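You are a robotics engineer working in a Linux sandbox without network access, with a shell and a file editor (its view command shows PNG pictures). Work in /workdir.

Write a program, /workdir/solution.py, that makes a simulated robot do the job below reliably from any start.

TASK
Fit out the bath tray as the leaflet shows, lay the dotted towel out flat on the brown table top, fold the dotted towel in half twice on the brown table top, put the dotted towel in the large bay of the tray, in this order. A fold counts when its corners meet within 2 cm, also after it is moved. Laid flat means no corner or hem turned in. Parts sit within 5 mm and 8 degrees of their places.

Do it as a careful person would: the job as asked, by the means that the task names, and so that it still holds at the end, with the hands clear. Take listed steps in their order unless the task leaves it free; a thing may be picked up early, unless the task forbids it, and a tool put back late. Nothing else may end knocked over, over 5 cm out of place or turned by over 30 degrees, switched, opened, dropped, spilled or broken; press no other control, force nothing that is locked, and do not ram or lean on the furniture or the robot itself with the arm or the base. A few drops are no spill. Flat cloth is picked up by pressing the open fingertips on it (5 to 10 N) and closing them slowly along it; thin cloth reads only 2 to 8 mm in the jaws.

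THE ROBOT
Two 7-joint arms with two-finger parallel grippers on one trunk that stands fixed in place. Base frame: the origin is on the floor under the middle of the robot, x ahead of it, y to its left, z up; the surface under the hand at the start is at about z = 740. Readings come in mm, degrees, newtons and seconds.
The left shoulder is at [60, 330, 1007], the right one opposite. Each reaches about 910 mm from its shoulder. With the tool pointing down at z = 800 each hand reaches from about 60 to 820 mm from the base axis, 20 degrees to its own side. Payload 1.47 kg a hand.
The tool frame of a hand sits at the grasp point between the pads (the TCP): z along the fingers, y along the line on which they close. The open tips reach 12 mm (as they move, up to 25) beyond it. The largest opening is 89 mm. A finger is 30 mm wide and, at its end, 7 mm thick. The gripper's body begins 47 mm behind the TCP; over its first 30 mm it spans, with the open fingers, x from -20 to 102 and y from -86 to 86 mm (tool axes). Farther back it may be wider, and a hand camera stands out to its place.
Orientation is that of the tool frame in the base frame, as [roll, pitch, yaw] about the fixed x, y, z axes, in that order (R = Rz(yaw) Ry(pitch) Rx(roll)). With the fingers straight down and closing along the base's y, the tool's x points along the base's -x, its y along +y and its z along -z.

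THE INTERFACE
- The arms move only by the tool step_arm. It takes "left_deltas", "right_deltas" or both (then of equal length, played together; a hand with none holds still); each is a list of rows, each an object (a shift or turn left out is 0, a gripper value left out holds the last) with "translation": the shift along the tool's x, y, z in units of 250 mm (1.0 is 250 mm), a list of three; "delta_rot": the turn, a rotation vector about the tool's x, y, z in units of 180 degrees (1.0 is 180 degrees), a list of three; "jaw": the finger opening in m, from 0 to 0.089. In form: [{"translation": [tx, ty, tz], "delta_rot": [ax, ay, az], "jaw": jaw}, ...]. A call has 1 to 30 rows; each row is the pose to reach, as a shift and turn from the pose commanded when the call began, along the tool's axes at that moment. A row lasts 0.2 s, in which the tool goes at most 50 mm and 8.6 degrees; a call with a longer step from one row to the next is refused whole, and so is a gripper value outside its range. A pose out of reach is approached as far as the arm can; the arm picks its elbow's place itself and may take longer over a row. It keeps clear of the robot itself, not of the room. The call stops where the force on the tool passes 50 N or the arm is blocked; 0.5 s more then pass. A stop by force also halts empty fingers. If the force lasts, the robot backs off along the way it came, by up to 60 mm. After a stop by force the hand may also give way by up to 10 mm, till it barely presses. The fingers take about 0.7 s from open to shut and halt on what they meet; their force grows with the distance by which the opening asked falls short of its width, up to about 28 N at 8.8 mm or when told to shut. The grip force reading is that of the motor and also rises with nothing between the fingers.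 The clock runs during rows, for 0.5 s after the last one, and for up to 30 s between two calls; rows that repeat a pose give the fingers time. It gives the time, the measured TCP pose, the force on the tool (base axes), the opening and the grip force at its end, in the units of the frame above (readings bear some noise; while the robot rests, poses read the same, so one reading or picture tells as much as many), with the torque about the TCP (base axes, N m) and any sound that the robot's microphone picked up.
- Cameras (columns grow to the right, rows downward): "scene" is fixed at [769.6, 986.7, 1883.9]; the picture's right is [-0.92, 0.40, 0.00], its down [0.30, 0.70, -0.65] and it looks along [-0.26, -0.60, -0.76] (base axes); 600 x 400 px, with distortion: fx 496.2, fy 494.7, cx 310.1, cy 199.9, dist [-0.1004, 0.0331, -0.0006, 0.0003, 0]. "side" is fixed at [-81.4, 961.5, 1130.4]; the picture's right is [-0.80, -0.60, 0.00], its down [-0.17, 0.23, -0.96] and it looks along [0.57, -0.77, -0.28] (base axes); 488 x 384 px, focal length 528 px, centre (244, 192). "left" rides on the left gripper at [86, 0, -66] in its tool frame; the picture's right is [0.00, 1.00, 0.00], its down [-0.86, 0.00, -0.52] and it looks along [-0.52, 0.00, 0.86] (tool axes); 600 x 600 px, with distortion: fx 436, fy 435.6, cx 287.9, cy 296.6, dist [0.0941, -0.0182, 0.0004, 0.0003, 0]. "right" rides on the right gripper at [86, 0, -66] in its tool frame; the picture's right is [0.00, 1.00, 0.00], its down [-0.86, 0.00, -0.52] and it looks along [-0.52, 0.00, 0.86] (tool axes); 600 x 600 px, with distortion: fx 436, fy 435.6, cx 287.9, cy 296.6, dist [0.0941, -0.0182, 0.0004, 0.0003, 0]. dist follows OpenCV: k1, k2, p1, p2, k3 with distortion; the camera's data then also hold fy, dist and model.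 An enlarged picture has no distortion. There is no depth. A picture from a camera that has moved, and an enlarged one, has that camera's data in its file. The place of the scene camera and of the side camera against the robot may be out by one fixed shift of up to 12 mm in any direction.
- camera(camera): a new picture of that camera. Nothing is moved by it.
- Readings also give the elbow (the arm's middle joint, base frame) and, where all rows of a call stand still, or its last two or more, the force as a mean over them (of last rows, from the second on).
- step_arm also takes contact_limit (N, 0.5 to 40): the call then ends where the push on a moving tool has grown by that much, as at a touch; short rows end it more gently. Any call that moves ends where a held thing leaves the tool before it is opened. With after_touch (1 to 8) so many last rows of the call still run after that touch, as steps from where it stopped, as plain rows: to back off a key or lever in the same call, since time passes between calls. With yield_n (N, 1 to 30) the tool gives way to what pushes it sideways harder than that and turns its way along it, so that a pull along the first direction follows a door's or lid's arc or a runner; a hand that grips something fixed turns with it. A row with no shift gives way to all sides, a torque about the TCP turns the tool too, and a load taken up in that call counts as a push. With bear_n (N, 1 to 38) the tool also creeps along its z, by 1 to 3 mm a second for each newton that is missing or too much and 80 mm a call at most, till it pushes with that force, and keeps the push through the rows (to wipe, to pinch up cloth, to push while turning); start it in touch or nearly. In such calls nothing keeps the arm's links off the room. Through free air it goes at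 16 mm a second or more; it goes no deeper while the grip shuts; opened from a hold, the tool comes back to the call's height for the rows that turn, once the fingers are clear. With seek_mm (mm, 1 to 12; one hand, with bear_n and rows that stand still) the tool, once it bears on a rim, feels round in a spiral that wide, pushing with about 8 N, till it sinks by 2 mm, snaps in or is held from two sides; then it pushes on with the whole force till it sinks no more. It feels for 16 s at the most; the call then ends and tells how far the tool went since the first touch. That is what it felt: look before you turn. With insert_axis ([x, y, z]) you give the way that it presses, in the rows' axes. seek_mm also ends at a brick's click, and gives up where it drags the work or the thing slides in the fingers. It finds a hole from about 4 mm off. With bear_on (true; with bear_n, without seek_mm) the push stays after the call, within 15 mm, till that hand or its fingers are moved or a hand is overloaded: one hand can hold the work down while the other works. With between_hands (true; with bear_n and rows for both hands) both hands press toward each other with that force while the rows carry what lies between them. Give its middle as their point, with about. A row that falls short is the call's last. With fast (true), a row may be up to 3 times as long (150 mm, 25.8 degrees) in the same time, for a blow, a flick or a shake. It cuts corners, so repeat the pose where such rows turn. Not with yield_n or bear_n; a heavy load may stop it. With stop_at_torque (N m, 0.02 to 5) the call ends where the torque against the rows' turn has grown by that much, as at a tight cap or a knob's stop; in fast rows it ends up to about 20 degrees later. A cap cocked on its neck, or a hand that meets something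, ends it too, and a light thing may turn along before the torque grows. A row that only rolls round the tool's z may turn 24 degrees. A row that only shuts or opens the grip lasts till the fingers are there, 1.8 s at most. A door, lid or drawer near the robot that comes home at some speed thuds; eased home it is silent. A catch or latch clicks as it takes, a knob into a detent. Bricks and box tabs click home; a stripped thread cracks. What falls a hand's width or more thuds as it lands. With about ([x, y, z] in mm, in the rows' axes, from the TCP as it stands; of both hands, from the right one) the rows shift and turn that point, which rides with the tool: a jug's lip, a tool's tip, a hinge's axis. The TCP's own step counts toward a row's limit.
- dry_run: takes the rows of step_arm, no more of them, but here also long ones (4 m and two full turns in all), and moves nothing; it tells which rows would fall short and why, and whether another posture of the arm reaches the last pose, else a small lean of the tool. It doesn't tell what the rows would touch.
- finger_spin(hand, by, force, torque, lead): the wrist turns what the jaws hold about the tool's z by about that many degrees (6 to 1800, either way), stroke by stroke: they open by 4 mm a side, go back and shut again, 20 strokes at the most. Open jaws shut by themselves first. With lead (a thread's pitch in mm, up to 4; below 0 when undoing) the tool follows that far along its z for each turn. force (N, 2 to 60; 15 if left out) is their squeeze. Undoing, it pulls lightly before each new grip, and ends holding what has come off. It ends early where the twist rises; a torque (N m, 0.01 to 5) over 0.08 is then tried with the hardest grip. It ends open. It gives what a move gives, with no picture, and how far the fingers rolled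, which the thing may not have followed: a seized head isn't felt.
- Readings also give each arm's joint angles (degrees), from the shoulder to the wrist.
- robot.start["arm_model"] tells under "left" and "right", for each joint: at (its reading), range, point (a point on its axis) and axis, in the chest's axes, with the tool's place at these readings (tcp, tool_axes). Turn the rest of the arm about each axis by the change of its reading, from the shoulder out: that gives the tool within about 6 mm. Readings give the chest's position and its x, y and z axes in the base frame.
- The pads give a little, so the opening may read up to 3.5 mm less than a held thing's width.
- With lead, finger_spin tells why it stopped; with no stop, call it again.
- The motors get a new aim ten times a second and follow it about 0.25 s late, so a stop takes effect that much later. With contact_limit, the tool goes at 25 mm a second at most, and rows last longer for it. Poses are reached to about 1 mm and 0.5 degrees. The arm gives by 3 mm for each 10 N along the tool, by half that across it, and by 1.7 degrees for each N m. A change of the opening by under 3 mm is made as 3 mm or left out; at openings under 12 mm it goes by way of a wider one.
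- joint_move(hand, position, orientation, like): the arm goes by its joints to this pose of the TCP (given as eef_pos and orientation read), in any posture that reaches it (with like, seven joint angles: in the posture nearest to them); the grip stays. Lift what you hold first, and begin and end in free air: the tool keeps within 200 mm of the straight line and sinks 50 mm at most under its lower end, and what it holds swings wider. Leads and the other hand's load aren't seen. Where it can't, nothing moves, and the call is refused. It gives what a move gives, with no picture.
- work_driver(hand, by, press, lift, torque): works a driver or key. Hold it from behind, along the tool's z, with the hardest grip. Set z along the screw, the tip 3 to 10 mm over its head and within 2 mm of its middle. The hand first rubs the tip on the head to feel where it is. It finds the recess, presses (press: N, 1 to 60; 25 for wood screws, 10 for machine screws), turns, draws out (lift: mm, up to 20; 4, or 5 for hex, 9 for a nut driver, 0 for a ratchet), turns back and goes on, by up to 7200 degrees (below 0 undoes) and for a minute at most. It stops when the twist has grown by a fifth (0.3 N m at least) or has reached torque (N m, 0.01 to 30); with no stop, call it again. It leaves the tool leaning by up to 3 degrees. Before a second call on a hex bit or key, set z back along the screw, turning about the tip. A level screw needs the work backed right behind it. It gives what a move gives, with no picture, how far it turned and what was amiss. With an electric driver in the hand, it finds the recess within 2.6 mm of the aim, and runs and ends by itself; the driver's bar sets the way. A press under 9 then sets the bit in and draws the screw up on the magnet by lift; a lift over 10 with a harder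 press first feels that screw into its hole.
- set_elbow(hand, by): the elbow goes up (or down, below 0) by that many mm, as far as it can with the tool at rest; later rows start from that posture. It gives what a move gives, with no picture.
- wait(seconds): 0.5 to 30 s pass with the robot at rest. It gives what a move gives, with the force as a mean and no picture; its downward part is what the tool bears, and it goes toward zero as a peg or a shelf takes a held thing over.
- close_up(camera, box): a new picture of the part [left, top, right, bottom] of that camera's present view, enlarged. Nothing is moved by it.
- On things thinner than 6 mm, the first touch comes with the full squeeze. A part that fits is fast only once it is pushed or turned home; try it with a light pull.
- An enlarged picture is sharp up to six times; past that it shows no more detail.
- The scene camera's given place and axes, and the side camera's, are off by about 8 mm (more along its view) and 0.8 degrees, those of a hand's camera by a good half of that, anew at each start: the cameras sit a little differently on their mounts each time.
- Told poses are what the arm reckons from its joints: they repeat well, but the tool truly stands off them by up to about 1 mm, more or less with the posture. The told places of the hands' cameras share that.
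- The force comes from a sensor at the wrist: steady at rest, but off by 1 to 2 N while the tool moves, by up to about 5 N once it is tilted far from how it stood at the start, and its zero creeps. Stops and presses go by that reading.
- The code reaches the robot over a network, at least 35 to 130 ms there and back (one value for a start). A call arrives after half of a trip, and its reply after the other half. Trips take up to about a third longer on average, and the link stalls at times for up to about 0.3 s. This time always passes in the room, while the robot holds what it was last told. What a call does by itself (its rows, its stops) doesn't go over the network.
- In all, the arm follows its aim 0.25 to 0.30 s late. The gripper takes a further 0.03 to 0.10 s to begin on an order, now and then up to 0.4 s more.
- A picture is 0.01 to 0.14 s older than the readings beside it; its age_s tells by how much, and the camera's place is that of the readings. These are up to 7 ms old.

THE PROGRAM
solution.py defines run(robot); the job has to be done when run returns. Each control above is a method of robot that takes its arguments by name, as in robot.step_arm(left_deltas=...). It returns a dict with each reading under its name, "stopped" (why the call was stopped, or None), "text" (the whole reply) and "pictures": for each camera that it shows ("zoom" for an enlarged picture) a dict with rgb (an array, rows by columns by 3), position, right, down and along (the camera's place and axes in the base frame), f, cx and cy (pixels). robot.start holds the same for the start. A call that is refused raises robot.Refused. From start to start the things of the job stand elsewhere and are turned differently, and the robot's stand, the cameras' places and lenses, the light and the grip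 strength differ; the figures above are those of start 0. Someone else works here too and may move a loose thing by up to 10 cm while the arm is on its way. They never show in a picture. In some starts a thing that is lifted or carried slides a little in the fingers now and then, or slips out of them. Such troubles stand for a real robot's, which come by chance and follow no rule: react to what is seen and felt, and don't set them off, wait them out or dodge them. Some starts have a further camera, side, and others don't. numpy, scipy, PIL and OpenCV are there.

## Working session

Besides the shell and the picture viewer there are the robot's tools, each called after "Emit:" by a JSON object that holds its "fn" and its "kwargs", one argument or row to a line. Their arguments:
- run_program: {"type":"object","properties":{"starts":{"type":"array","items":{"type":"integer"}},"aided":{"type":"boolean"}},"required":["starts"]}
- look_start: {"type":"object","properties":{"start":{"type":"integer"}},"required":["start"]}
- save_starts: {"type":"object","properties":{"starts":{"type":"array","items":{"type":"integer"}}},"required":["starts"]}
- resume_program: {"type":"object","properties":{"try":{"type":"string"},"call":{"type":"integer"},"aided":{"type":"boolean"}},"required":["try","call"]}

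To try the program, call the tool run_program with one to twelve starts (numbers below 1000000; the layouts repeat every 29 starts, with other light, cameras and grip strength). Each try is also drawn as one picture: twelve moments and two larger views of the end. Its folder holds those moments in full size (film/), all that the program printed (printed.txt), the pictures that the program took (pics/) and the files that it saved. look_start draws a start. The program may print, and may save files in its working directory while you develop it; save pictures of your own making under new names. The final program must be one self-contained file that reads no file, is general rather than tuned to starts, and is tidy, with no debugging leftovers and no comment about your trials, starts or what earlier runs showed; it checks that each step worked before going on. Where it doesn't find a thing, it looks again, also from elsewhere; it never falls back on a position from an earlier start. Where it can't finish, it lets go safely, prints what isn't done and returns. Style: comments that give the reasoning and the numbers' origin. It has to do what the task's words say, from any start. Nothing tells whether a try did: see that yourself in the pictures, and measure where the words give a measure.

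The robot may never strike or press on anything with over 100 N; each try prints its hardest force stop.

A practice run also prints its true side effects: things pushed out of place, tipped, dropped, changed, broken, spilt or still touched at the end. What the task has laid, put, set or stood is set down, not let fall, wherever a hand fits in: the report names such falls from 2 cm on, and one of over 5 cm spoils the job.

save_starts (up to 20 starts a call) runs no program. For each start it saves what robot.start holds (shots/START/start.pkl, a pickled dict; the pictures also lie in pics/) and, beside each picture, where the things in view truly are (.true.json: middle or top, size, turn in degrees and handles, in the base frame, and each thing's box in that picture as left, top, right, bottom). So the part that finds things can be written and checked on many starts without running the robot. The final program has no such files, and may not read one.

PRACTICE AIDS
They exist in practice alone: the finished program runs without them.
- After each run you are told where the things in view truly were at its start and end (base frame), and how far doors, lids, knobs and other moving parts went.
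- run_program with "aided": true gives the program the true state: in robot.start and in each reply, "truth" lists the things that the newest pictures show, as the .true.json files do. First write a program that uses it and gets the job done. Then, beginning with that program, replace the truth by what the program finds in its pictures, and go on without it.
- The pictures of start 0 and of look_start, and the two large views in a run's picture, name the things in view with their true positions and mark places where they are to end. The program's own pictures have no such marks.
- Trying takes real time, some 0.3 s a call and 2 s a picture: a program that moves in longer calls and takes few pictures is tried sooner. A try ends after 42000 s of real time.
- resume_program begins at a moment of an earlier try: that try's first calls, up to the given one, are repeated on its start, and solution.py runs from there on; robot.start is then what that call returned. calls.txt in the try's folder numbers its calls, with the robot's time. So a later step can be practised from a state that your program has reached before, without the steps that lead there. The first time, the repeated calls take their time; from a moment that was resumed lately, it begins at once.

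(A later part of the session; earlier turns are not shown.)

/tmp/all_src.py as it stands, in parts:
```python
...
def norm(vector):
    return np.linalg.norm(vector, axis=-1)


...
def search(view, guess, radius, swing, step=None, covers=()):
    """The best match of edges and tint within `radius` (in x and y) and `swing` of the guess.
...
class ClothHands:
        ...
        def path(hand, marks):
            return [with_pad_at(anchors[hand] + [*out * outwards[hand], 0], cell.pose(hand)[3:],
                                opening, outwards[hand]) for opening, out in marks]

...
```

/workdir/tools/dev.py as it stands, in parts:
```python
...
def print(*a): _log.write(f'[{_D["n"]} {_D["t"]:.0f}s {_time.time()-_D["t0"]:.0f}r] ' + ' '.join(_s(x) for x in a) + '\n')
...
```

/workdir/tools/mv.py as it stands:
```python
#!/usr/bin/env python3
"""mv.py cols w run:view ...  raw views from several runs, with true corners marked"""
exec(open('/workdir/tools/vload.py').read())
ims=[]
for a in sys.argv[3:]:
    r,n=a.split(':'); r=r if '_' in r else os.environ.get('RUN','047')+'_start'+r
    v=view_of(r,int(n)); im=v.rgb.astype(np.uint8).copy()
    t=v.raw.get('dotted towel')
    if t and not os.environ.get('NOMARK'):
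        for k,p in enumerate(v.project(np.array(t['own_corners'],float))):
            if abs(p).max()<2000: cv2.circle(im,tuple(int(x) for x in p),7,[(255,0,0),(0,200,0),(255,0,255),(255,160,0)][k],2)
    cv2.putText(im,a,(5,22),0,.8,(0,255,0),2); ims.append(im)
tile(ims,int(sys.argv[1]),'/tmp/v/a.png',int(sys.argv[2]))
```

View /tmp/v/a.png

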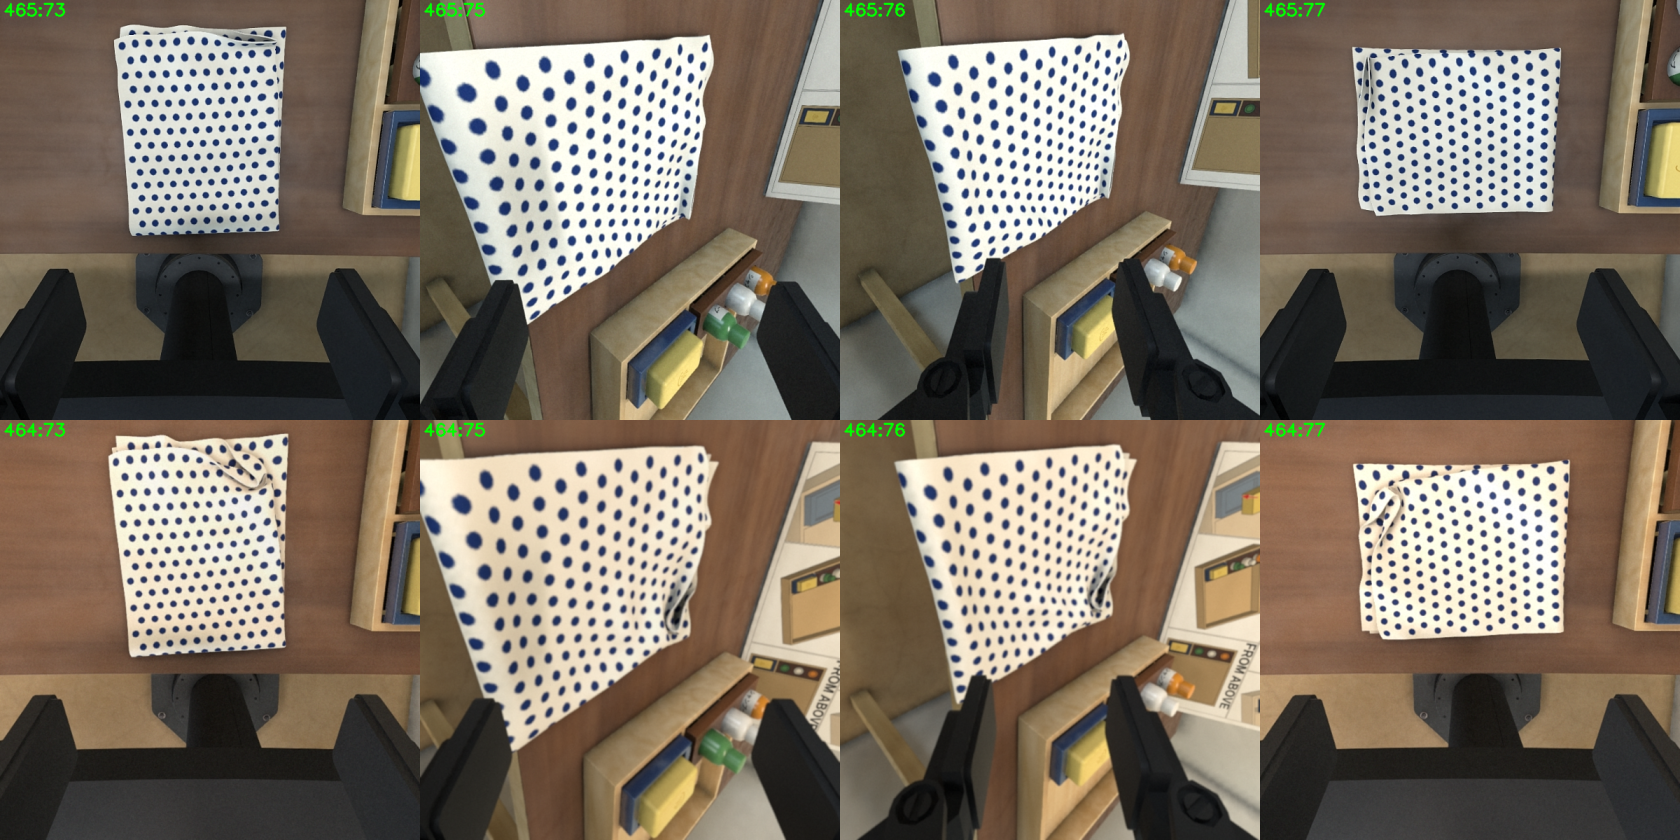

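```bash
cd /workdir; cat > tools/wad.py <<'E'
import re,glob,numpy as np,ast,os
rows=[]
for d in sorted(glob.glob('/workdir/runs/0[56][0-9]_*')):
    if not os.path.exists(d+'/log.txt') or int(os.path.basename(d)[:3])<51: continue
    L=open(d+'/log.txt').read().split('\n'); s=0; top=None; w=None; first=True
    for i,l in enumerate(L):
        if '> stow' in l: s=1
        if '> inspect' in l or '> unfold' in l: s=0; first=True
        if ' TOP ' in l: top=l
        m=re.search(r'  \. step.* w([0-9.]+)',l)
        if m: w=float(m.group(1))
        if s and l.endswith('> take') and first:
            first=False
            try: c=np.array(ast.literal_eval(re.search(r'area \S+ (\[\[.*?\]\])',top).group(1)),float)
            except Exception: continue
            fr=np.array(ast.literal_eval(re.search(r'frame (\[\[.*?\]\])',top).group(1)),float)
            if c[:,0].mean()<fr[:,0].mean(): continue
            res=next((x.split('] ')[1] for x in L[i:] if 'DONE' in x),'')
            rows.append((w,os.path.basename(d),re.search(r'view\d+',top).group(0),(c[:,0]-fr[1,0]).astype(int).tolist(),(c[:,2]-740).astype(int).tolist(),re.search(r'sides (\S+)',top).group(1),res))
for r in sorted(rows): print(*r)
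E
python3 tools/wad.py
```

```text
3.3 055_start322 view78 [213, 220, 218, 70] [1, 3, 10, 10] [203,220,159,168] DONE hems False gap 40.5 xy 40.1
3.6 058_start430 view77 [204, 194, 195, 200] [1, 9, 1, 1] [198,204,158,167] DONE hems False gap 16.6 xy 15.0
3.9 055_start334 view72 [205, 204, 201, 205] [1, 2, 1, 1] [205,206,163,176] DONE hems False gap 27.9 xy 27.9
3.9 058_start424 view98 [206, 196, 199, 199] [9, 7, 1, 2] [200,208,162,163] DONE hems False gap 19.0 xy 17.2
4.0 058_start419 view87 [200, 197, 206, 206] [1, 3, 1, 3] [199,204,161,175] DONE hems False gap 27.7 xy 27.7
4.0 059_start435 view81 [203, 201, 209, 199] [1, 4, 5, 7] [196,212,159,166] DONE hems False gap 18.2 xy 17.2
4.0 059_start436 view99 [205, 206, 207, 193] [1, 4, 11, 16] [203,204,159,166] DONE hems False gap 12.4 xy 10.8
4.0 059_start451 view77 [204, 205, 207, 195] [1, 3, 3, 14] [193,204,161,161] DONE hems False gap 17.2 xy 16.2
4.1 057_start377 view73 [206, 199, 198, 200] [5, 15, 1, 1] [202,205,162,161] DONE hems False gap 20.4 xy 18.4
4.3 055_start330 view129 [213, 214, 206, 210] [7, 6, 8, 6] [200,212,159,170] DONE hems False gap 10.7 xy 9.5
4.3 060_start467 view81 [205, 205, 203, 206] [6, 1, 11, 12] [196,209,159,163] DONE hems False gap 13.5 xy 6.7
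4.3 060_start473 view111 [198, 202, 209, 195] [1, 1, 6, 8] [193,204,161,160] DONE hems False gap 15.3 xy 15.2
4.4 059_start438 view76 [202, 205, 206, 195] [1, 2, 2, 16] [203,206,158,170] DONE hems False gap 20.3 xy 10.0
4.6 057_start384 view79 [209, 197, 202, 205] [5, 6, 1, 1] [201,208,160,170] DONE hems False gap 11.0 xy 10.6
4.7 060_start471 view100 [209, 200, 201, 202] [13, 13, 1, 2] [200,208,158,160] DONE hems False gap 18.7 xy 14.3
4.8 057_start375 view74 [209, 198, 204, 199] [15, 12, 1, 3] [203,204,159,161] DONE hems False gap 18.5 xy 14.1
4.8 057_start391 view81 [206, 194, 205, 200] [11, 15, 1, 3] [202,203,158,167] DONE hems False gap 19.9 xy 14.2
4.8 058_start418 view79 [204, 206, 206, 197] [1, 2, 1, 14] [200,208,158,168] DONE hems False gap 15.9 xy 9.8
4.8 058_start423 view72 [209, 191, 203, 206] [10, 10, 1, 4] [202,206,158,167] DONE hems False gap 16.9 xy 15.1
4.8 058_start432 view73 [203, 206, 198, 198] [1, 2, 2, 7] [204,202,159,170] DONE hems False gap 11.1 xy 10.6
4.8 058_start434 view76 [206, 194, 202, 202] [14, 7, 1, 10] [197,210,159,166] DONE hems False gap 18.0 xy 13.5
4.8 059_start441 view72 [202, 204, 203, 196] [1, 2, 4, 8] [203,204,159,163] DONE hems False gap 10.7 xy 9.5
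4.8 059_start445 view70 [199, 208, 205, 203] [1, 2, 6, 15] [201,206,159,158] DONE hems False gap 16.3 xy 12.5
4.8 060_start465 view119 [203, 203, 198, 205] [2, 1, 11, 6] [205,204,158,160] DONE hems False gap 19.3 xy 18.9
4.8 060_start467 view114 [203, 200, 199, 203] [9, 1, 17, 15] [202,207,159,159] DONE hems False gap 18.1 xy 10.8
4.8 060_start468 view130 [205, 195, 202, 200] [5, 8, 1, 3] [199,208,160,168] DONE hems False gap 15.2 xy 15.2
4.8 060_start468 view90 [207, 202, 202, 201] [8, 13, 1, 3] [202,208,160,158] DONE hems False gap 22.1 xy 17.1
4.8 060_start469 view72 [203, 203, 207, 194] [1, 2, 10, 14] [203,205,157,166] DONE hems False gap 16.7 xy 13.0
4.8 060_start470 view81 [202, 202, 207, 195] [1, 3, 5, 5] [202,205,160,158] DONE hems False gap 13.0 xy 9.8
4.8 060_start474 view76 [204, 207, 211, 199] [1, 2, 7, 12] [200,209,160,160] DONE hems False gap 21.5 xy 12.2
4.8 060_start475 view90 [199, 206, 206, 204] [16, 7, 6, 1] [198,209,159,165] DONE hems False gap 20.2 xy 9.8
4.9 059_start440 view74 [200, 201, 205, 195] [1, 3, 15, 16] [204,206,158,164] DONE hems False gap 18.6 xy 14.2
4.9 060_start473 view74 [201, 204, 206, 193] [1, 2, 6, 19] [198,210,157,165] DONE hems False gap 21.6 xy 10.3
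5.2 057_start353 view73 [201, 203, 208, 195] [1, 3, 4, 8] [203,202,158,165] DONE hems False gap 14.9 xy 14.4
5.2 057_start369 view69 [203, 196, 203, 204] [9, 19, 1, 1] [203,203,157,164] DONE hems False gap 18.5 xy 10.8
5.2 060_start464 view114 [206, 200, 204, 196] [4, 8, 12, 10] [203,206,157,161] DONE hems False gap 14.6 xy 10.6
5.3 055_start324 view70 [201, 204, 203, 193] [1, 2, 3, 12] [204,203,157,171] DONE hems False gap 13.2 xy 11.7
5.6 057_start370 view76 [204, 201, 207, 195] [1, 2, 3, 7] [204,203,158,163] DONE hems False gap 15.7 xy 15.6
7.5 055_start326 view74 [203, 208, 212, 133] [1, 2, 4, 6] [196,211,158,158] DONE hems False gap 15.7 xy 14.9
7.9 055_start330 view79 [218, 153, 201, 205] [7, 13, 1, 1] [193,219,164,163] NOTDONE hems False gap 133.0 xy 130.5
9.2 058_start407 view74 [205, 206, 208, 193] [1, 2, 5, 7] [198,207,160,172] DONE hems True gap 38.0 xy 36.6
9.2 060_start465 view73 [203, 205, 208, 195] [1, 2, 3, 10] [198,208,159,163] DONE hems True gap 101.1 xy 101.0
9.3 051_start304 view1 [209, 195, 201, 204] [7, 12, 1, 2] [200,209,160,164] 
10.0 060_start464 view73 [203, 200, 209, 194] [1, 9, 11, 6] [198,210,161,167] NOTDONE hems True gap 32.9 xy 32.8
10.4 059_start448 view83 [204, 198, 202, 204] [12, 21, 3, 6] [202,204,160,163] DONE hems True gap 30.5 xy 28.4
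11.2 059_start443 view83 [194, 194, 192, 203] [3, 1, 6, 1] [197,201,159,167] DONE hems True gap 22.2 xy 21.4
```

```bash
cd /workdir && python3 - <<'E' > /tmp/l.txt
import re,glob
out=[]
for s in (469,470,471,472,474,475):
    L=open(f'/workdir/runs/060_start{s}/log.txt').read().split('\n'); on=False; span=None
    for l in L:
        if '> unfold' in l: on=True
        m=re.search(r'STRETCHED (\d+)',l)
        if m: span=int(m.group(1))
        if on and ' TOP ' in l and span:
            v=re.search(r'view(\d+)',l).group(1); out.append((s,v,span)); span=None
for o in out: print(*o)
E
awk '$1==469||$1==470||$1==471{printf "%s:%s ",$1,$2}' /tmp/l.txt > /tmp/a.txt; awk '$1<472{printf "%s:%s=%s ",$1,$2,$3}' /tmp/l.txt; RUN=060 python3 tools/mv.py 8 250 $(cat /tmp/a.txt); grep -n "fell short" -B6 runs/060_start466/log.txt | cut -c1-260 | head -30
```

```text
469:77=359 469:82=231 469:85=351 469:89=412 469:91=397 469:95=439 469:97=250 469:99=438 469:102=317 469:105=439 469:108=241 469:112=307 469:114=426 470:86=340 470:91=365 470:95=303 470:99=348 470:103=284 470:106=427 470:108=435 470:111=267 470:114=268 470:116=354 471:105=367 471:112=363 471:116=310 471:118=411 471:120=248 471:123=282 471:126=432 471:128=287 471:132=425 471:136=375 471:140=197 471:143=351 610-[324 739s 1471r]   . step_ l12 [226.3,534.4,787.4,224.7,31.8,-32.1] F[1.1,1.0,0.3] w44.2 g0 q[-43,5,-35,152,45,62,-70] r12 [230.2,123.3,787.8,-44.6,31.5,31.8] F[0.5,1.1,0.7] w44.2 g0 q[60,33,31,143,55,-52,-113]
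611-[325 740s 1473r]   . step_ l5 [216.7,543.2,888.0,224.7,31.8,-32.0] F[0.9,0.9,0.1] w44.2 g0 q[-46,-16,-36,150,28,73,-50] r5 [219.0,113.7,888.0,-44.5,31.4,32.0] F[0.4,1.1,0.4] w44.2 g0 q[61,11,35,142,82,-38,-134]
612-[326 740s 1473r]   look right view68
613-[326 740s 1473r] PEEK let [[236,531,741],[238,535,741],[228,135,754],[225,124,741]] {}
614-[326 740s 1473r] > fold_again
615-[327 744s 1477r]   . step_ r17 [355.0,-322.0,1000.2,-115.1,4.4,4.4] F[-0.3,0.7,0.2] w89.0 g0 q[111,-68,-56,128,126,-95,-175]
616:[327 744s 1477r] Trying again: the right hand fell short.
--
987-[555 1252s 3515r]   . step_ l12 [234.7,530.0,788.9,225.0,31.7,-31.7] F[1.1,1.8,0.9] w44.2 g0 q[-31,4,-45,153,47,62,-69] r12 [231.8,122.3,786.9,-44.7,31.5,31.9] F[0.7,0.9,0.1] w44.5 g0 q[68,30,22,144,53,-48,-108]
988-[556 1254s 3519r]   . step_ l5 [224.8,539.7,888.5,225.0,31.7,-31.7] F[1.4,2.0,1.0] w44.2 g0 q[-34,-20,-46,152,25,70,-45] r5 [221.2,112.6,887.8,-44.6,31.5,32.0] F[0.5,1.2,0.1] w44.5 g0 q[72,10,23,143,81,-36,-132]
989-[557 1254s 3520r]   look right view105
990-[557 1254s 3520r] PEEK let [[226,522,741],[250,532,741],[228,126,741],[236,142,742]] {}
991-[557 1254s 3520r] > fold_again
992-[558 1258s 3523r]   . step_ r17 [356.4,-320.4,1001.5,-114.8,4.4,4.3] F[-0.1,0.6,-0.3] w89.0 g0 q[111,-68,-56,128,126,-95,-175]
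993:[558 1258s 3523r] Trying again: the right hand fell short.
```

View /tmp/v/a.png

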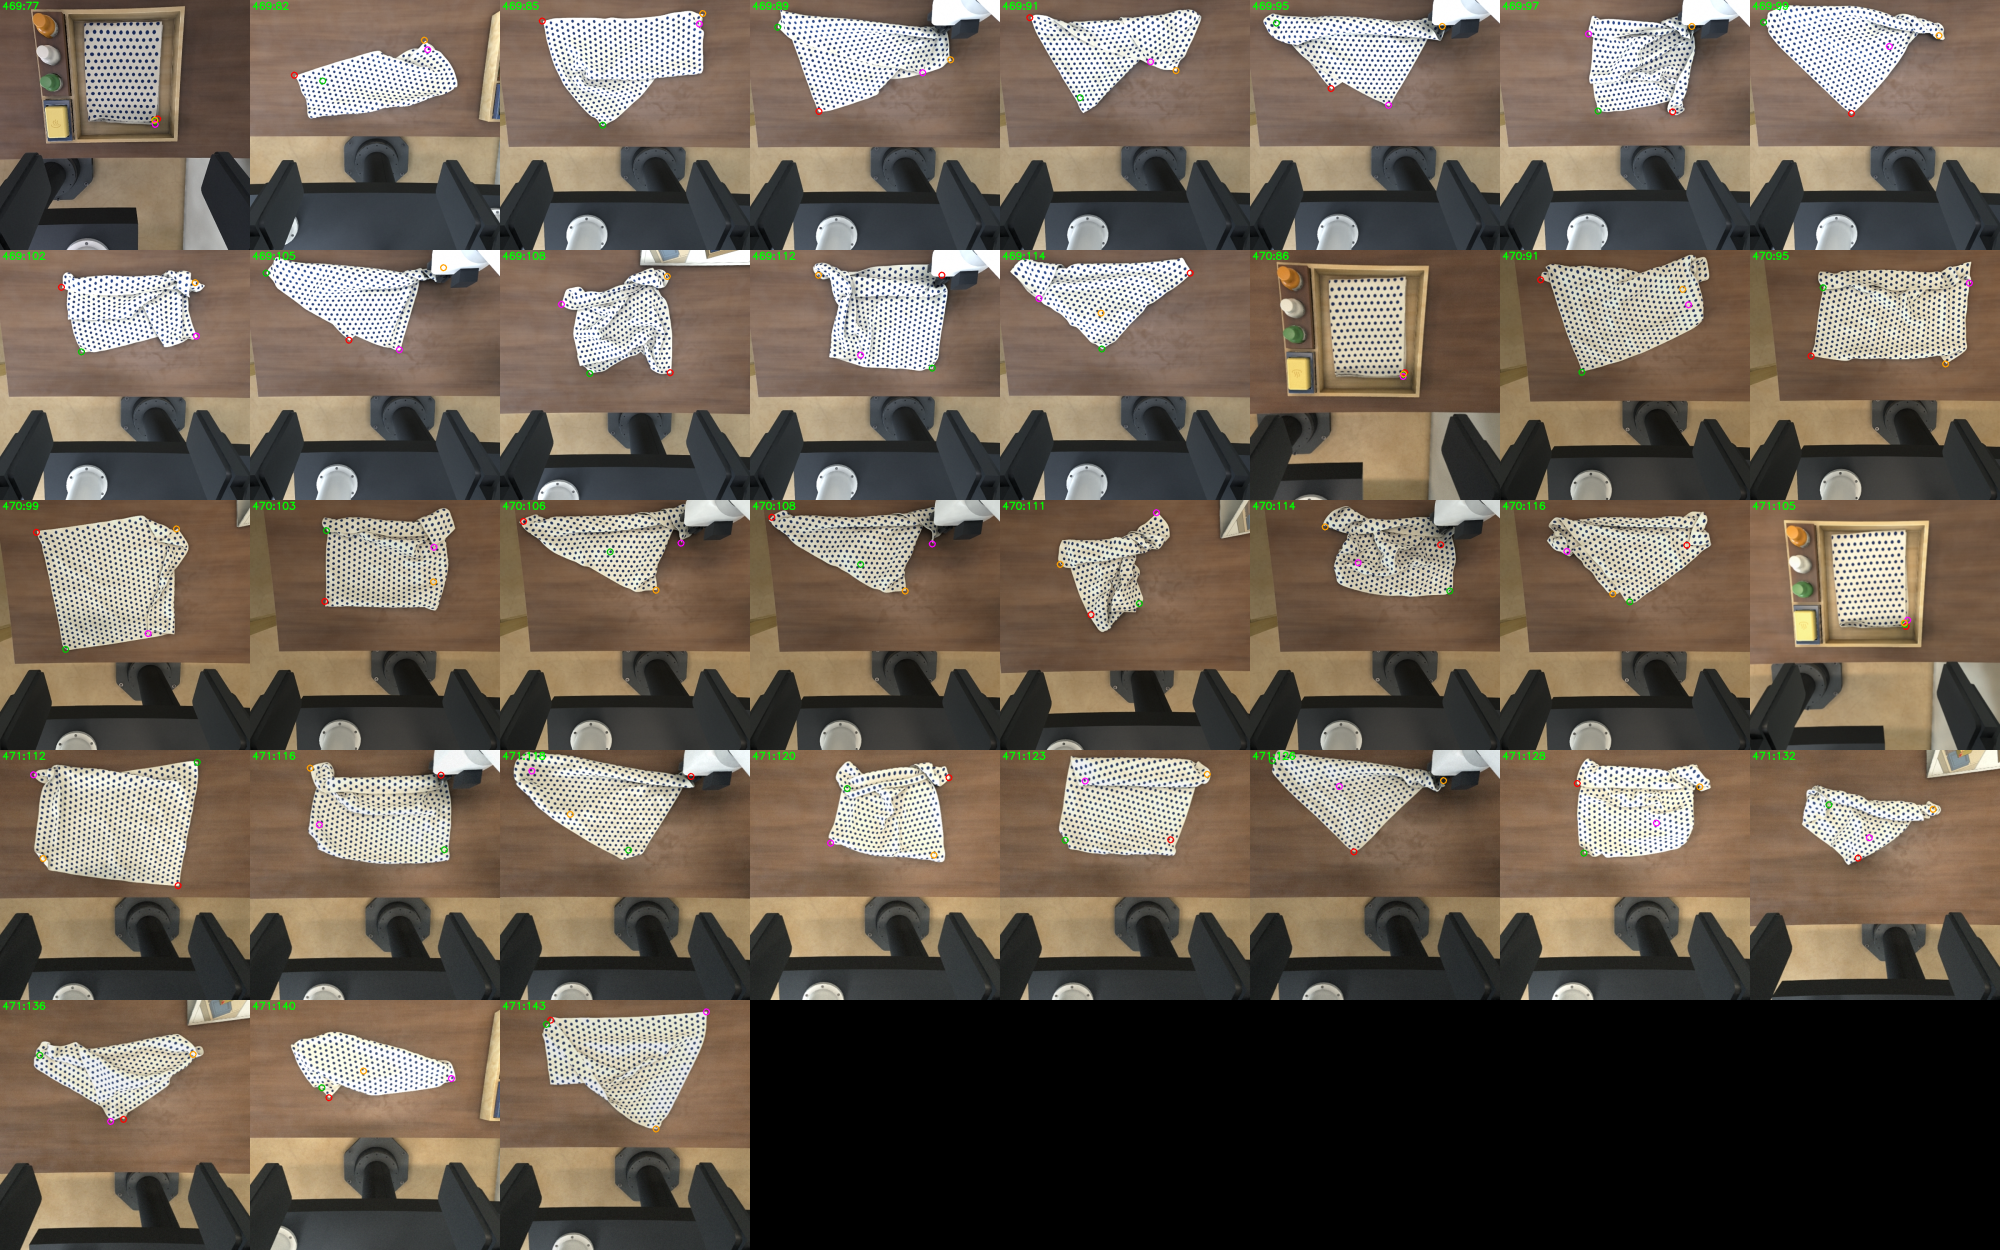

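```bash
cd /workdir; cat tools/seq.py
```

```text
#!/usr/bin/env python3
"""seq.py glob...: the whole sequence of towel steps, with which true corners were taken and the spans"""
import sys,re,glob,numpy as np
for g in sys.argv[1:]:
  for d in sorted(glob.glob('/workdir/runs/'+g)):
    out=[]; c=None; last=''
    for l in open(d+'/log.txt'):
        m=re.search(r'TOP view(\d+) area (\S+) (\[\[.*?\]\]) open',l)
        if m: c=np.array(eval(m[3]),float); area=m[2]; view=m[1]
        m=re.search(r'> close_on (\w)\w+:\[<(\S+) (-?\d+),(-?\d+) a\S+ s(\S+)',l)
        if m and c is not None and last not in('fold_again','fold'):
            dd=np.linalg.norm(c[:,:2]-[int(m[3]),int(m[4])],axis=1); k=dd.argmin()
            out.append(m[1]+(str(k) if dd[k]<15 else f'{k}?' if dd[k]<45 else 'x')+('' if m[2]=='pt' else 'C'))
        m=re.search(r'STRETCHED (\d+)',l)
        if m: out.append(f'={m[1]}')
        m=re.match(r'\[(\d+) (\d+)s (\d+)r\] > (draw_out|smooth|fold|fold_again|unfold|stow|inspect|spread|swivel|iron)\b(.*)',l)
        if m:
            if m[4] not in('iron','swivel','draw_out'): last=m[4]
            t={'draw_out':'D','smooth':'sm','fold':f'FOLD1({m[3]}r)','fold_again':'F2','unfold':f'UNFOLD(v{view})' if c is not None else 'UNFOLD','stow':'st','inspect':'in','spread':'|' if not m[5].strip() else '|near','swivel':'sw','iron':'ir'}[m[4]]
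            out.append(t)
        m=re.search(r'Trying again: (.*)',l)
        if m and c is not None: out.append('!'+m[1][:28].replace(' ','_'))
        m=re.search(r'(\d+)r\] (DONE|NOTDONE) hems (\w+) gap (\S+) xy (\S+)',l)
        if m: out.append(f'{m[2]}[{m[4]}/{m[5]}{" hems" if m[3]=="True" else ""} {m[1]}r]')
        if 'time limit' in l and 'Error' in l and 'raise' not in l: out.append('CUT')
    print(d.split('/')[-1].replace('start',''),' '.join(out))
```

```bash
cd /workdir && for d in runs/05[7-9]_* runs/060_*; do awk -v d=$(basename $d) '/ TOP /{t=$0} /\] DONE/{match(t,/\[\[[^ ]*\]\]/); print d, substr(t,RSTART,RLENGTH), $8,$10}' $d/log.txt; done | python3 -c "
import sys,ast,numpy as np
for l in sys.stdin:
    d,c,g,xy=l.split(); c=np.array(ast.literal_eval(c),float); r=c-c.mean(0); r[:,2]=c[:,2]-746
    D=np.linalg.norm(c[:,None]-c,axis=2); i,j=np.unravel_index(D.argmax(),D.shape)
    if float(xy)<25: print(d[:3],d[-3:],r.round().astype(int).tolist(),g,xy,(int(i),int(j)),'f1',D[0,1].round(),D[2,3].round(),'f2',D[0,3].round(),D[1,2].round())
"
```

```text
057 353 [[5, -5, 1], [-3, 1, 1], [-7, 3, 2], [4, 2, 12]] 14.9 14.4 (2, 3) f1 10.0 15.0 f2 13.0 5.0
057 369 [[-5, -2, 7], [3, 4, 18], [5, -4, 1], [-4, 2, 1]] 18.5 10.8 (1, 2) f1 15.0 11.0 f2 8.0 18.0
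057 370 [[5, -6, 1], [-2, 0, 2], [-7, 4, 3], [4, 2, 13]] 15.7 15.6 (0, 2) f1 10.0 15.0 f2 15.0 6.0
057 375 [[-6, 1, 15], [2, 2, 15], [2, -8, 1], [0, 6, 1]] 18.5 14.1 (0, 2) f1 8.0 14.0 f2 16.0 17.0
057 377 [[-8, 4, 10], [2, 2, 15], [8, -6, 1], [-1, 0, 1]] 20.4 18.4 (0, 2) f1 11.0 10.0 f2 12.0 17.0
057 384 [[-4, -1, 6], [3, -2, 7], [4, -3, 1], [-3, 5, 1]] 11.0 10.6 (1, 3) f1 7.0 11.0 f2 8.0 6.0
057 391 [[-4, -1, 13], [6, -3, 15], [0, -3, 1], [-3, 8, 1]] 19.9 14.2 (1, 3) f1 10.0 11.0 f2 15.0 15.0
058 418 [[5, -4, 1], [-4, 0, 1], [-3, 0, 2], [3, 4, 15]] 15.9 9.8 (1, 3) f1 10.0 15.0 f2 16.0 2.0
058 423 [[-7, 0, 9], [8, -2, 12], [5, -4, 3], [-5, 4, 3]] 16.9 15.1 (1, 3) f1 15.0 13.0 f2 7.0 10.0
058 424 [[-8, 4, 9], [2, 0, 6], [6, -6, 1], [0, 3, 2]] 19.0 17.2 (0, 2) f1 12.0 10.0 f2 11.0 8.0
058 430 [[-8, -1, 3], [3, -6, 10], [7, -1, 1], [-2, 7, 1]] 16.6 15.0 (1, 3) f1 14.0 12.0 f2 10.0 11.0
058 432 [[4, -2, 1], [-4, 5, 1], [-1, -2, 3], [1, -2, 8]] 11.1 10.6 (1, 3) f1 11.0 5.0 f2 8.0 8.0
058 434 [[-5, 4, 13], [3, 0, 10], [4, -6, 1], [-1, 1, 11]] 18.0 13.5 (0, 2) f1 9.0 13.0 f2 5.0 11.0
059 435 [[6, -8, 1], [-2, 6, 5], [-8, 2, 7], [4, -1, 6]] 18.2 17.2 (0, 2) f1 17.0 12.0 f2 9.0 7.0
059 436 [[4, -3, 1], [-4, 3, 2], [-6, 1, 3], [4, -1, 10]] 12.4 10.8 (2, 3) f1 10.0 12.0 f2 9.0 3.0
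059 438 [[4, -4, 1], [-4, 2, 1], [-4, 0, 4], [4, 2, 20]] 20.3 10.0 (1, 3) f1 10.0 18.0 f2 20.0 4.0
059 440 [[5, -6, 1], [0, 2, 1], [-6, 2, 13], [1, 2, 16]] 18.6 14.2 (0, 2) f1 9.0 8.0 f2 18.0 13.0
059 441 [[5, -4, 1], [-3, 0, 1], [-4, 0, 3], [1, 4, 8]] 10.7 9.5 (0, 3) f1 9.0 8.0 f2 11.0 2.0
059 443 [[0, 2, 2], [2, -6, 1], [-8, -7, 7], [5, 10, 1]] 22.2 21.4 (2, 3) f1 8.0 22.0 f2 9.0 12.0
059 445 [[6, -2, 1], [-5, 4, 1], [-1, -2, 4], [1, 2, 16]] 16.3 12.5 (0, 3) f1 13.0 13.0 f2 16.0 8.0
059 451 [[1, -4, 2], [-4, 4, 4], [-6, 2, 6], [9, -4, 12]] 17.2 16.2 (1, 3) f1 10.0 17.0 f2 13.0 3.0
060 464 [[3, -6, 1], [-1, 2, 9], [-4, 2, 11], [2, 3, 11]] 14.6 10.6 (0, 2) f1 12.0 6.0 f2 13.0 4.0
060 465 [[-2, 3, 1], [3, -4, 1], [5, -8, 9], [-5, 8, 5]] 19.3 18.9 (2, 3) f1 9.0 19.0 f2 7.0 9.0
060 467 [[-2, 2, 7], [4, 0, 1], [2, -2, 12], [-2, 0, 13]] 13.5 6.7 (1, 3) f1 9.0 5.0 f2 6.0 11.0
060 467 [[-4, 0, 10], [3, -4, 1], [3, -2, 19], [-3, 5, 15]] 18.1 10.8 (1, 2) f1 12.0 10.0 f2 7.0 18.0
060 468 [[-5, 2, 9], [-1, 8, 15], [5, -8, 1], [0, 0, 1]] 22.1 17.1 (1, 2) f1 9.0 9.0 f2 10.0 22.0
060 468 [[-4, 2, 5], [1, 0, 10], [4, -8, 1], [-2, 6, 1]] 15.2 15.2 (2, 3) f1 7.0 15.0 f2 7.0 12.0
060 469 [[4, -6, 1], [-1, 0, 2], [-7, 2, 10], [3, 4, 15]] 16.7 13.0 (0, 3) f1 8.0 11.0 f2 17.0 10.0
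060 470 [[4, -3, 1], [-1, -1, 2], [-5, 1, 3], [3, 2, 13]] 13.0 9.8 (0, 3) f1 5.0 13.0 f2 13.0 5.0
060 471 [[-6, 0, 13], [-1, 3, 13], [7, -6, 1], [0, 2, 1]] 18.7 14.3 (0, 2) f1 6.0 11.0 f2 14.0 17.0
060 473 [[3, -2, 1], [-3, 2, 1], [-4, -2, 4], [5, 2, 21]] 21.6 10.3 (1, 3) f1 7.0 20.0 f2 20.0 5.0
060 473 [[7, -4, 1], [-4, 4, 1], [-7, 2, 2], [3, -2, 9]] 15.3 15.2 (0, 2) f1 14.0 13.0 f2 9.0 4.0
060 474 [[3, -6, 1], [-4, 2, 1], [-6, 0, 5], [6, 2, 20]] 21.5 12.2 (1, 3) f1 11.0 19.0 f2 21.0 5.0
060 475 [[5, -2, 21], [-4, 0, 10], [-4, 2, 6], [2, 0, 1]] 20.2 9.8 (0, 3) f1 14.0 8.0 f2 20.0 5.0
```

```bash
cd /workdir && cat exp/b5.py | cut -c1-220; for d in runs/058_*; do grep -h "PEEK.*\(pat\|iron\)\|DONE\|PAT\|IRON" $d/log.txt | cut -c1-200 | sed "s/^/$(basename $d | cut -c10-) /"; done
```

```text
LIMIT, PICS = 3300, 0
_inspect = Folder.inspect
def _gaps():
    c = np.array(true('dotted towel')['own_corners'], float); return 'gap', norm(c[:, None] - c).max(), 'xy', norm((c[:, None] - c)[..., :2]).max()
def inspect(self):
    r = _inspect(self)
    if true('dotted towel'): print('DONE' if r is None else 'NOTDONE', 'hems', self.by_hems, *_gaps())
    if r is None and not self.by_hems:
        top = self.cell.things[TRAY].world(BAY_FLOOR)[2] + 4 * LAYER
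        c = np.array(true('dotted towel')['own_corners'], float); k = c[:, 2].argmax()
        with contextlib.suppress(Trouble):
            self.slide({'right': Tip(c[k, :2], INWARDS[0])}, {'right': [(0, 0)]}, top, 10)
            self.overview(400, top); print('PATTED', *_gaps())
    return r
Folder.inspect = inspect
_gap = Folder.gap
def gap(self, cloth, corner, excess):
    r = _gap(self, cloth, corner, excess); print('  askew', r, cloth.top_corner(corner) - corner.place, corner.missing, excess); return r
Folder.gap = gap
_mr = Folder.may_refold
def may_refold(self):
    print('REFOLD', _who()[-2]); return _mr(self)
Folder.may_refold = may_refold
_fa = Folder.fold_again
def fold_again(self):
    r = _fa(self)
    if r == self.stow:
        print('> stow (before ironing)')
        frame = self.overview(340, TABLE + 4 * LAYER).frame()
        if misfit(frame, SHORT / 2, LONG / 2) < 30: self.iron({'left': frame[1]}, TABLE + 4 * LAYER)
    return r
Folder.fold_again = fold_again
407 [403 960s 2487r] DONE hems True gap 38.0 xy 36.6
418 [384 823s 2214r] DONE hems False gap 15.9 xy 9.8
418 [391 834s 2249r] PATTED gap 15.9 xy 9.8
419 [415 898s 2283r] DONE hems False gap 27.7 xy 27.7
419 [422 915s 2317r] PATTED gap 26.5 xy 26.5
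423 [353 781s 2219r] DONE hems False gap 16.9 xy 15.1
423 [360 794s 2253r] PATTED gap 17.5 xy 15.1
424 [486 1059s 3099r] DONE hems False gap 19.0 xy 17.2
424 [493 1071s 3123r] PATTED gap 18.6 xy 17.2
430 [380 844s 2330r] DONE hems False gap 16.6 xy 15.0
430 [387 856s 2360r] PATTED gap 16.1 xy 15.0
432 [367 830s 2461r] DONE hems False gap 11.1 xy 10.6
432 [374 842s 2493r] PATTED gap 11.1 xy 10.6
434 [382 864s 2386r] DONE hems False gap 18.0 xy 13.5
434 [389 875s 2416r] PATTED gap 17.3 xy 14.1
```

```bash
cd /workdir && python3 tools/seq.py '04[6-9]_*' '05[0-9]_*' '060_*' 2>/dev/null > /tmp/seq.txt; python3 - <<'E'
import re,collections
rows=[]
for l in open('/tmp/seq.txt'):
    hold={}; toks=l.split()
    for i,t in enumerate(toks[1:],1):
        m=re.fullmatch(r'([lr])([0-3x])(\??)(C?)',t)
        if m: hold[m[1]]=m[2]+m[3]
        if t.startswith('='):
            a,b=hold.get('l','x'),hold.get('r','x'); pair=''.join(sorted(a[0]+b[0]))
            kind={'03':'long','12':'long','01':'short','23':'short','02':'diag','13':'diag'}.get(pair,'x')
            nxt=toks[i+1:i+3]; ok = len(nxt)==2 and nxt[0]=='sm' and nxt[1] not in('|',) and not nxt[1].startswith('UNF')
            rows.append((int(t[1:]),kind,ok))
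for lo in range(230,450,10):
    r=[x for x in rows if lo<=x[0]<lo+10]; c=collections.Counter(x[1] for x in r)
    print(lo,dict(c),'ok',sum(x[2] for x in r),'/',len(r))
E
```

```text
230 {'x': 2, 'short': 2} ok 0 / 4
240 {'short': 5, 'long': 2, 'x': 2} ok 0 / 9
250 {'x': 4, 'short': 2} ok 0 / 6
260 {'short': 3, 'x': 3} ok 0 / 6
270 {'x': 2, 'long': 1} ok 0 / 3
280 {'long': 2} ok 0 / 2
290 {'x': 3, 'long': 5} ok 0 / 8
300 {'long': 5, 'x': 1} ok 0 / 6
310 {'x': 3, 'long': 4, 'diag': 1} ok 0 / 8
320 {'diag': 7, 'x': 3, 'long': 5} ok 7 / 15
330 {'long': 17, 'x': 3, 'diag': 1} ok 13 / 21
340 {'diag': 3, 'long': 23, 'x': 4} ok 21 / 30
350 {'long': 16, 'x': 4} ok 11 / 20
360 {'long': 14, 'x': 14} ok 12 / 28
370 {'x': 10, 'diag': 4, 'long': 6} ok 3 / 20
380 {'x': 4, 'long': 2} ok 1 / 6
390 {'x': 8, 'long': 1} ok 1 / 9
400 {'x': 9} ok 0 / 9
410 {'x': 7, 'diag': 1} ok 0 / 8
420 {'x': 4, 'diag': 1} ok 0 / 5
430 {'diag': 20, 'x': 8} ok 0 / 28
440 {'long': 1, 'diag': 19} ok 0 / 20
```

```bash
cd /workdir && python3 - <<'E'
import re,glob,numpy as np,ast
def cs(l): return np.array(ast.literal_eval(re.search(r'(\[\[.*?\]\]) open',l)[1]),float)
def f(c):
    r=c-c.mean(0); r[:,2]=c[:,2]-740; D=np.linalg.norm(c[:,None]-c,axis=2); X=np.linalg.norm((c[:,None]-c)[...,:2],axis=2)
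    return f'{r.round().astype(int).tolist()} {D.max():.0f}/{X.max():.0f}'.replace(', ',',')
for d in sorted(glob.glob('runs/058_*')):
    L=open(d+'/log.txt').read().split('\n')
    for i,l in enumerate(L):
        if 'before ironing' in l:
            t=[x for x in L[i:] if ' TOP ' in x][:2]
            if len(t)==2: print(d[-3:],f(cs(t[0])),'->',f(cs(t[1])))
print('table vs bay, no iron')
for d in sorted(glob.glob('runs/05[79]_*')+glob.glob('runs/060_*')):
    L=open(d+'/log.txt').read().split('\n'); first=None; st=False
    for i,l in enumerate(L):
        if '> fold_again' in l: first=None; st=False
        if '> stow' in l: st=True
        if ' TOP ' in l:
            top=l
            if st and first is None: first=l
        if '] DONE hems False' in l: print(d[5:8],d[-3:],re.search(r'view\d+',first)[0],f(cs(first)),'->',re.search(r'view\d+',top)[0],f(cs(top)))
E
```

```text
407 [[3,2,1],[-1,2,2],[4,5,6],[-7,-8,6]] 17/17 -> [[3,2,1],[-1,2,2],[8,4,7],[-9,-10,10]] 22/22
409 [[-2,0,1],[-2,4,3],[-7,0,3],[11,-3,16]] 22/18 -> [[-3,0,1],[-3,4,3],[-9,0,3],[14,-4,16]] 27/23
418 [[9,2,1],[1,4,2],[-5,2,1],[-5,-8,18]] 24/17 -> [[9,1,1],[1,3,2],[-5,2,1],[-6,-7,14]] 21/17
419 [[-8,-2,14],[-8,-4,16],[0,4,1],[16,2,12]] 24/24 -> [[-10,-3,1],[-12,-6,3],[5,4,1],[18,6,3]] 32/32
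423 [[5,6,12],[-5,-8,14],[0,0,3],[-1,2,11]] 17/17 -> [[4,6,11],[-7,-11,11],[3,1,2],[0,4,4]] 20/20
424 [[2,6,15],[-4,-4,10],[2,0,1],[0,-2,5]] 15/11 -> [[2,6,9],[-4,-4,6],[2,-1,1],[0,-2,2]] 12/12
425 [[-1,-3,11],[1,3,13],[-1,3,4],[2,-3,1]] 13/7 -> [[-4,-3,10],[2,4,12],[0,3,3],[2,-3,1]] 13/9
426 [[-4,2,2],[-4,-4,20],[4,1,1],[2,2,2]] 21/9 -> [[7,2,2],[-39,2,6],[17,-4,1],[15,-2,2]] 57/56
430 [[-2,-2,14],[-4,-2,23],[3,0,1],[4,4,9]] 23/11 -> [[-2,6,1],[-7,-5,9],[4,-2,1],[4,2,1]] 15/13
432 [[8,2,1],[6,5,2],[-5,-3,1],[-9,-3,8]] 19/18 -> [[8,2,1],[6,5,2],[-6,-3,2],[-8,-4,7]] 18/17
434 [[2,4,14],[-2,-5,9],[0,1,1],[0,0,11]] 13/9 -> [[5,6,13],[-6,-8,8],[1,1,1],[0,0,11]] 18/18
table vs bay, no iron
057 353 view72 [[0,0,1],[-3,1,3],[5,5,3],[-3,-6,9]] 15/14 -> view77 [[5,-5,7],[-3,1,7],[-7,3,8],[4,2,18]] 15/14
057 369 view68 [[-6,2,9],[-2,-6,18],[6,1,1],[2,3,1]] 20/11 -> view73 [[-5,-2,13],[3,4,24],[5,-4,7],[-4,2,7]] 18/11
057 370 view75 [[4,2,1],[-3,-1,3],[3,5,3],[-4,-7,7]] 14/14 -> view80 [[5,-6,7],[-2,0,8],[-7,4,9],[4,2,19]] 16/16
057 375 view73 [[4,6,14],[-4,-4,12],[-2,2,1],[0,-4,3]] 15/14 -> view78 [[-6,1,21],[2,2,21],[2,-8,7],[0,6,7]] 18/14
057 377 view72 [[-1,5,5],[-1,-2,16],[3,-3,1],[-1,-1,1]] 16/9 -> view77 [[-8,4,16],[2,2,21],[8,-6,7],[-1,0,7]] 20/18
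057 384 view78 [[-2,6,8],[-5,-6,8],[1,-2,1],[5,1,1]] 14/12 -> view83 [[-4,-1,12],[3,-2,13],[4,-3,7],[-3,5,7]] 11/11
057 391 view80 [[4,4,15],[-9,-8,19],[1,4,1],[3,0,5]] 24/17 -> view85 [[-4,-1,19],[6,-3,21],[0,-3,7],[-3,8,7]] 20/14
059 435 view80 [[3,0,1],[3,-2,4],[-1,6,5],[-5,-5,7]] 12/12 -> view84 [[6,-8,7],[-2,6,11],[-8,2,13],[4,-1,12]] 18/17
059 436 view98 [[4,4,1],[1,4,4],[2,2,18],[-8,-10,21]] 27/18 -> view102 [[4,-3,7],[-4,3,8],[-6,1,9],[4,-1,16]] 12/11
059 438 view75 [[6,0,1],[5,3,2],[-2,3,1],[-8,-7,15]] 21/16 -> view79 [[4,-4,7],[-4,2,7],[-4,0,10],[4,2,26]] 20/10
059 440 view73 [[1,0,1],[4,1,5],[1,4,21],[-7,-6,17]] 20/13 -> view77 [[5,-6,7],[0,2,7],[-6,2,19],[1,2,22]] 19/14
059 441 view71 [[4,0,1],[2,4,2],[-2,2,3],[-4,-6,9]] 13/11 -> view75 [[5,-4,7],[-3,0,7],[-4,0,9],[1,4,14]] 11/9
059 445 view69 [[-1,-4,1],[0,4,3],[-3,1,8],[3,-1,16]] 16/8 -> view73 [[6,-2,7],[-5,4,7],[-1,-2,10],[1,2,22]] 16/13
059 451 view76 [[-1,2,1],[-2,2,3],[6,3,17],[-3,-6,19]] 20/13 -> view80 [[1,-4,8],[-4,4,10],[-6,2,12],[9,-4,18]] 17/16
060 464 view113 [[2,4,4],[0,-2,9],[0,3,12],[-2,-6,10]] 12/11 -> view118 [[3,-6,7],[-1,2,15],[-4,2,17],[2,3,17]] 15/11
060 465 view118 [[-2,0,2],[1,2,1],[-5,-4,13],[5,2,9]] 15/12 -> view123 [[-2,3,7],[3,-4,7],[5,-8,15],[-5,8,11]] 19/19
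060 467 view80 [[1,0,8],[3,0,1],[-3,-2,13],[-1,2,14]] 14/7 -> view85 [[-2,2,13],[4,0,7],[2,-2,18],[-2,0,19]] 13/7
060 467 view113 [[-6,2,10],[1,-2,1],[-1,-2,17],[6,2,15]] 16/12 -> view118 [[-4,0,16],[3,-4,7],[3,-2,25],[-3,5,21]] 18/11
060 468 view89 [[-2,4,9],[4,-2,14],[-2,-1,1],[-1,-2,3]] 14/8 -> view94 [[-5,2,15],[-1,8,21],[5,-8,7],[0,0,7]] 22/17
060 468 view129 [[4,5,6],[-8,-6,9],[2,2,1],[2,0,3]] 16/16 -> view134 [[-4,2,11],[1,0,16],[4,-8,7],[-2,6,7]] 15/15
060 469 view71 [[7,2,1],[0,2,6],[0,6,13],[-6,-10,17]] 24/18 -> view76 [[4,-6,7],[-1,0,8],[-7,2,16],[3,4,21]] 17/13
060 470 view80 [[2,1,1],[-4,0,4],[3,5,6],[-2,-7,6]] 13/13 -> view85 [[4,-3,7],[-1,-1,8],[-5,1,9],[3,2,19]] 13/10
060 471 view99 [[0,5,14],[-2,-3,14],[2,-2,1],[-1,-1,2]] 15/8 -> view104 [[-6,0,19],[-1,3,19],[7,-6,7],[0,2,7]] 19/14
060 473 view73 [[2,0,1],[1,3,2],[-2,5,6],[-2,-9,20]] 22/14 -> view78 [[3,-2,7],[-3,2,7],[-4,-2,10],[5,2,27]] 22/10
060 473 view110 [[-2,-3,1],[-2,1,1],[8,7,5],[-4,-4,11]] 17/16 -> view115 [[7,-4,7],[-4,4,7],[-7,2,8],[3,-2,15]] 15/15
060 474 view75 [[0,-2,1],[-2,2,2],[5,6,7],[-3,-6,13]] 15/14 -> view80 [[3,-6,7],[-4,2,7],[-6,0,11],[6,2,26]] 21/12
060 475 view89 [[-6,-5,19],[2,3,14],[1,3,7],[4,0,1]] 21/11 -> view94 [[5,-2,27],[-4,0,16],[-4,2,12],[2,0,7]] 20/10
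```

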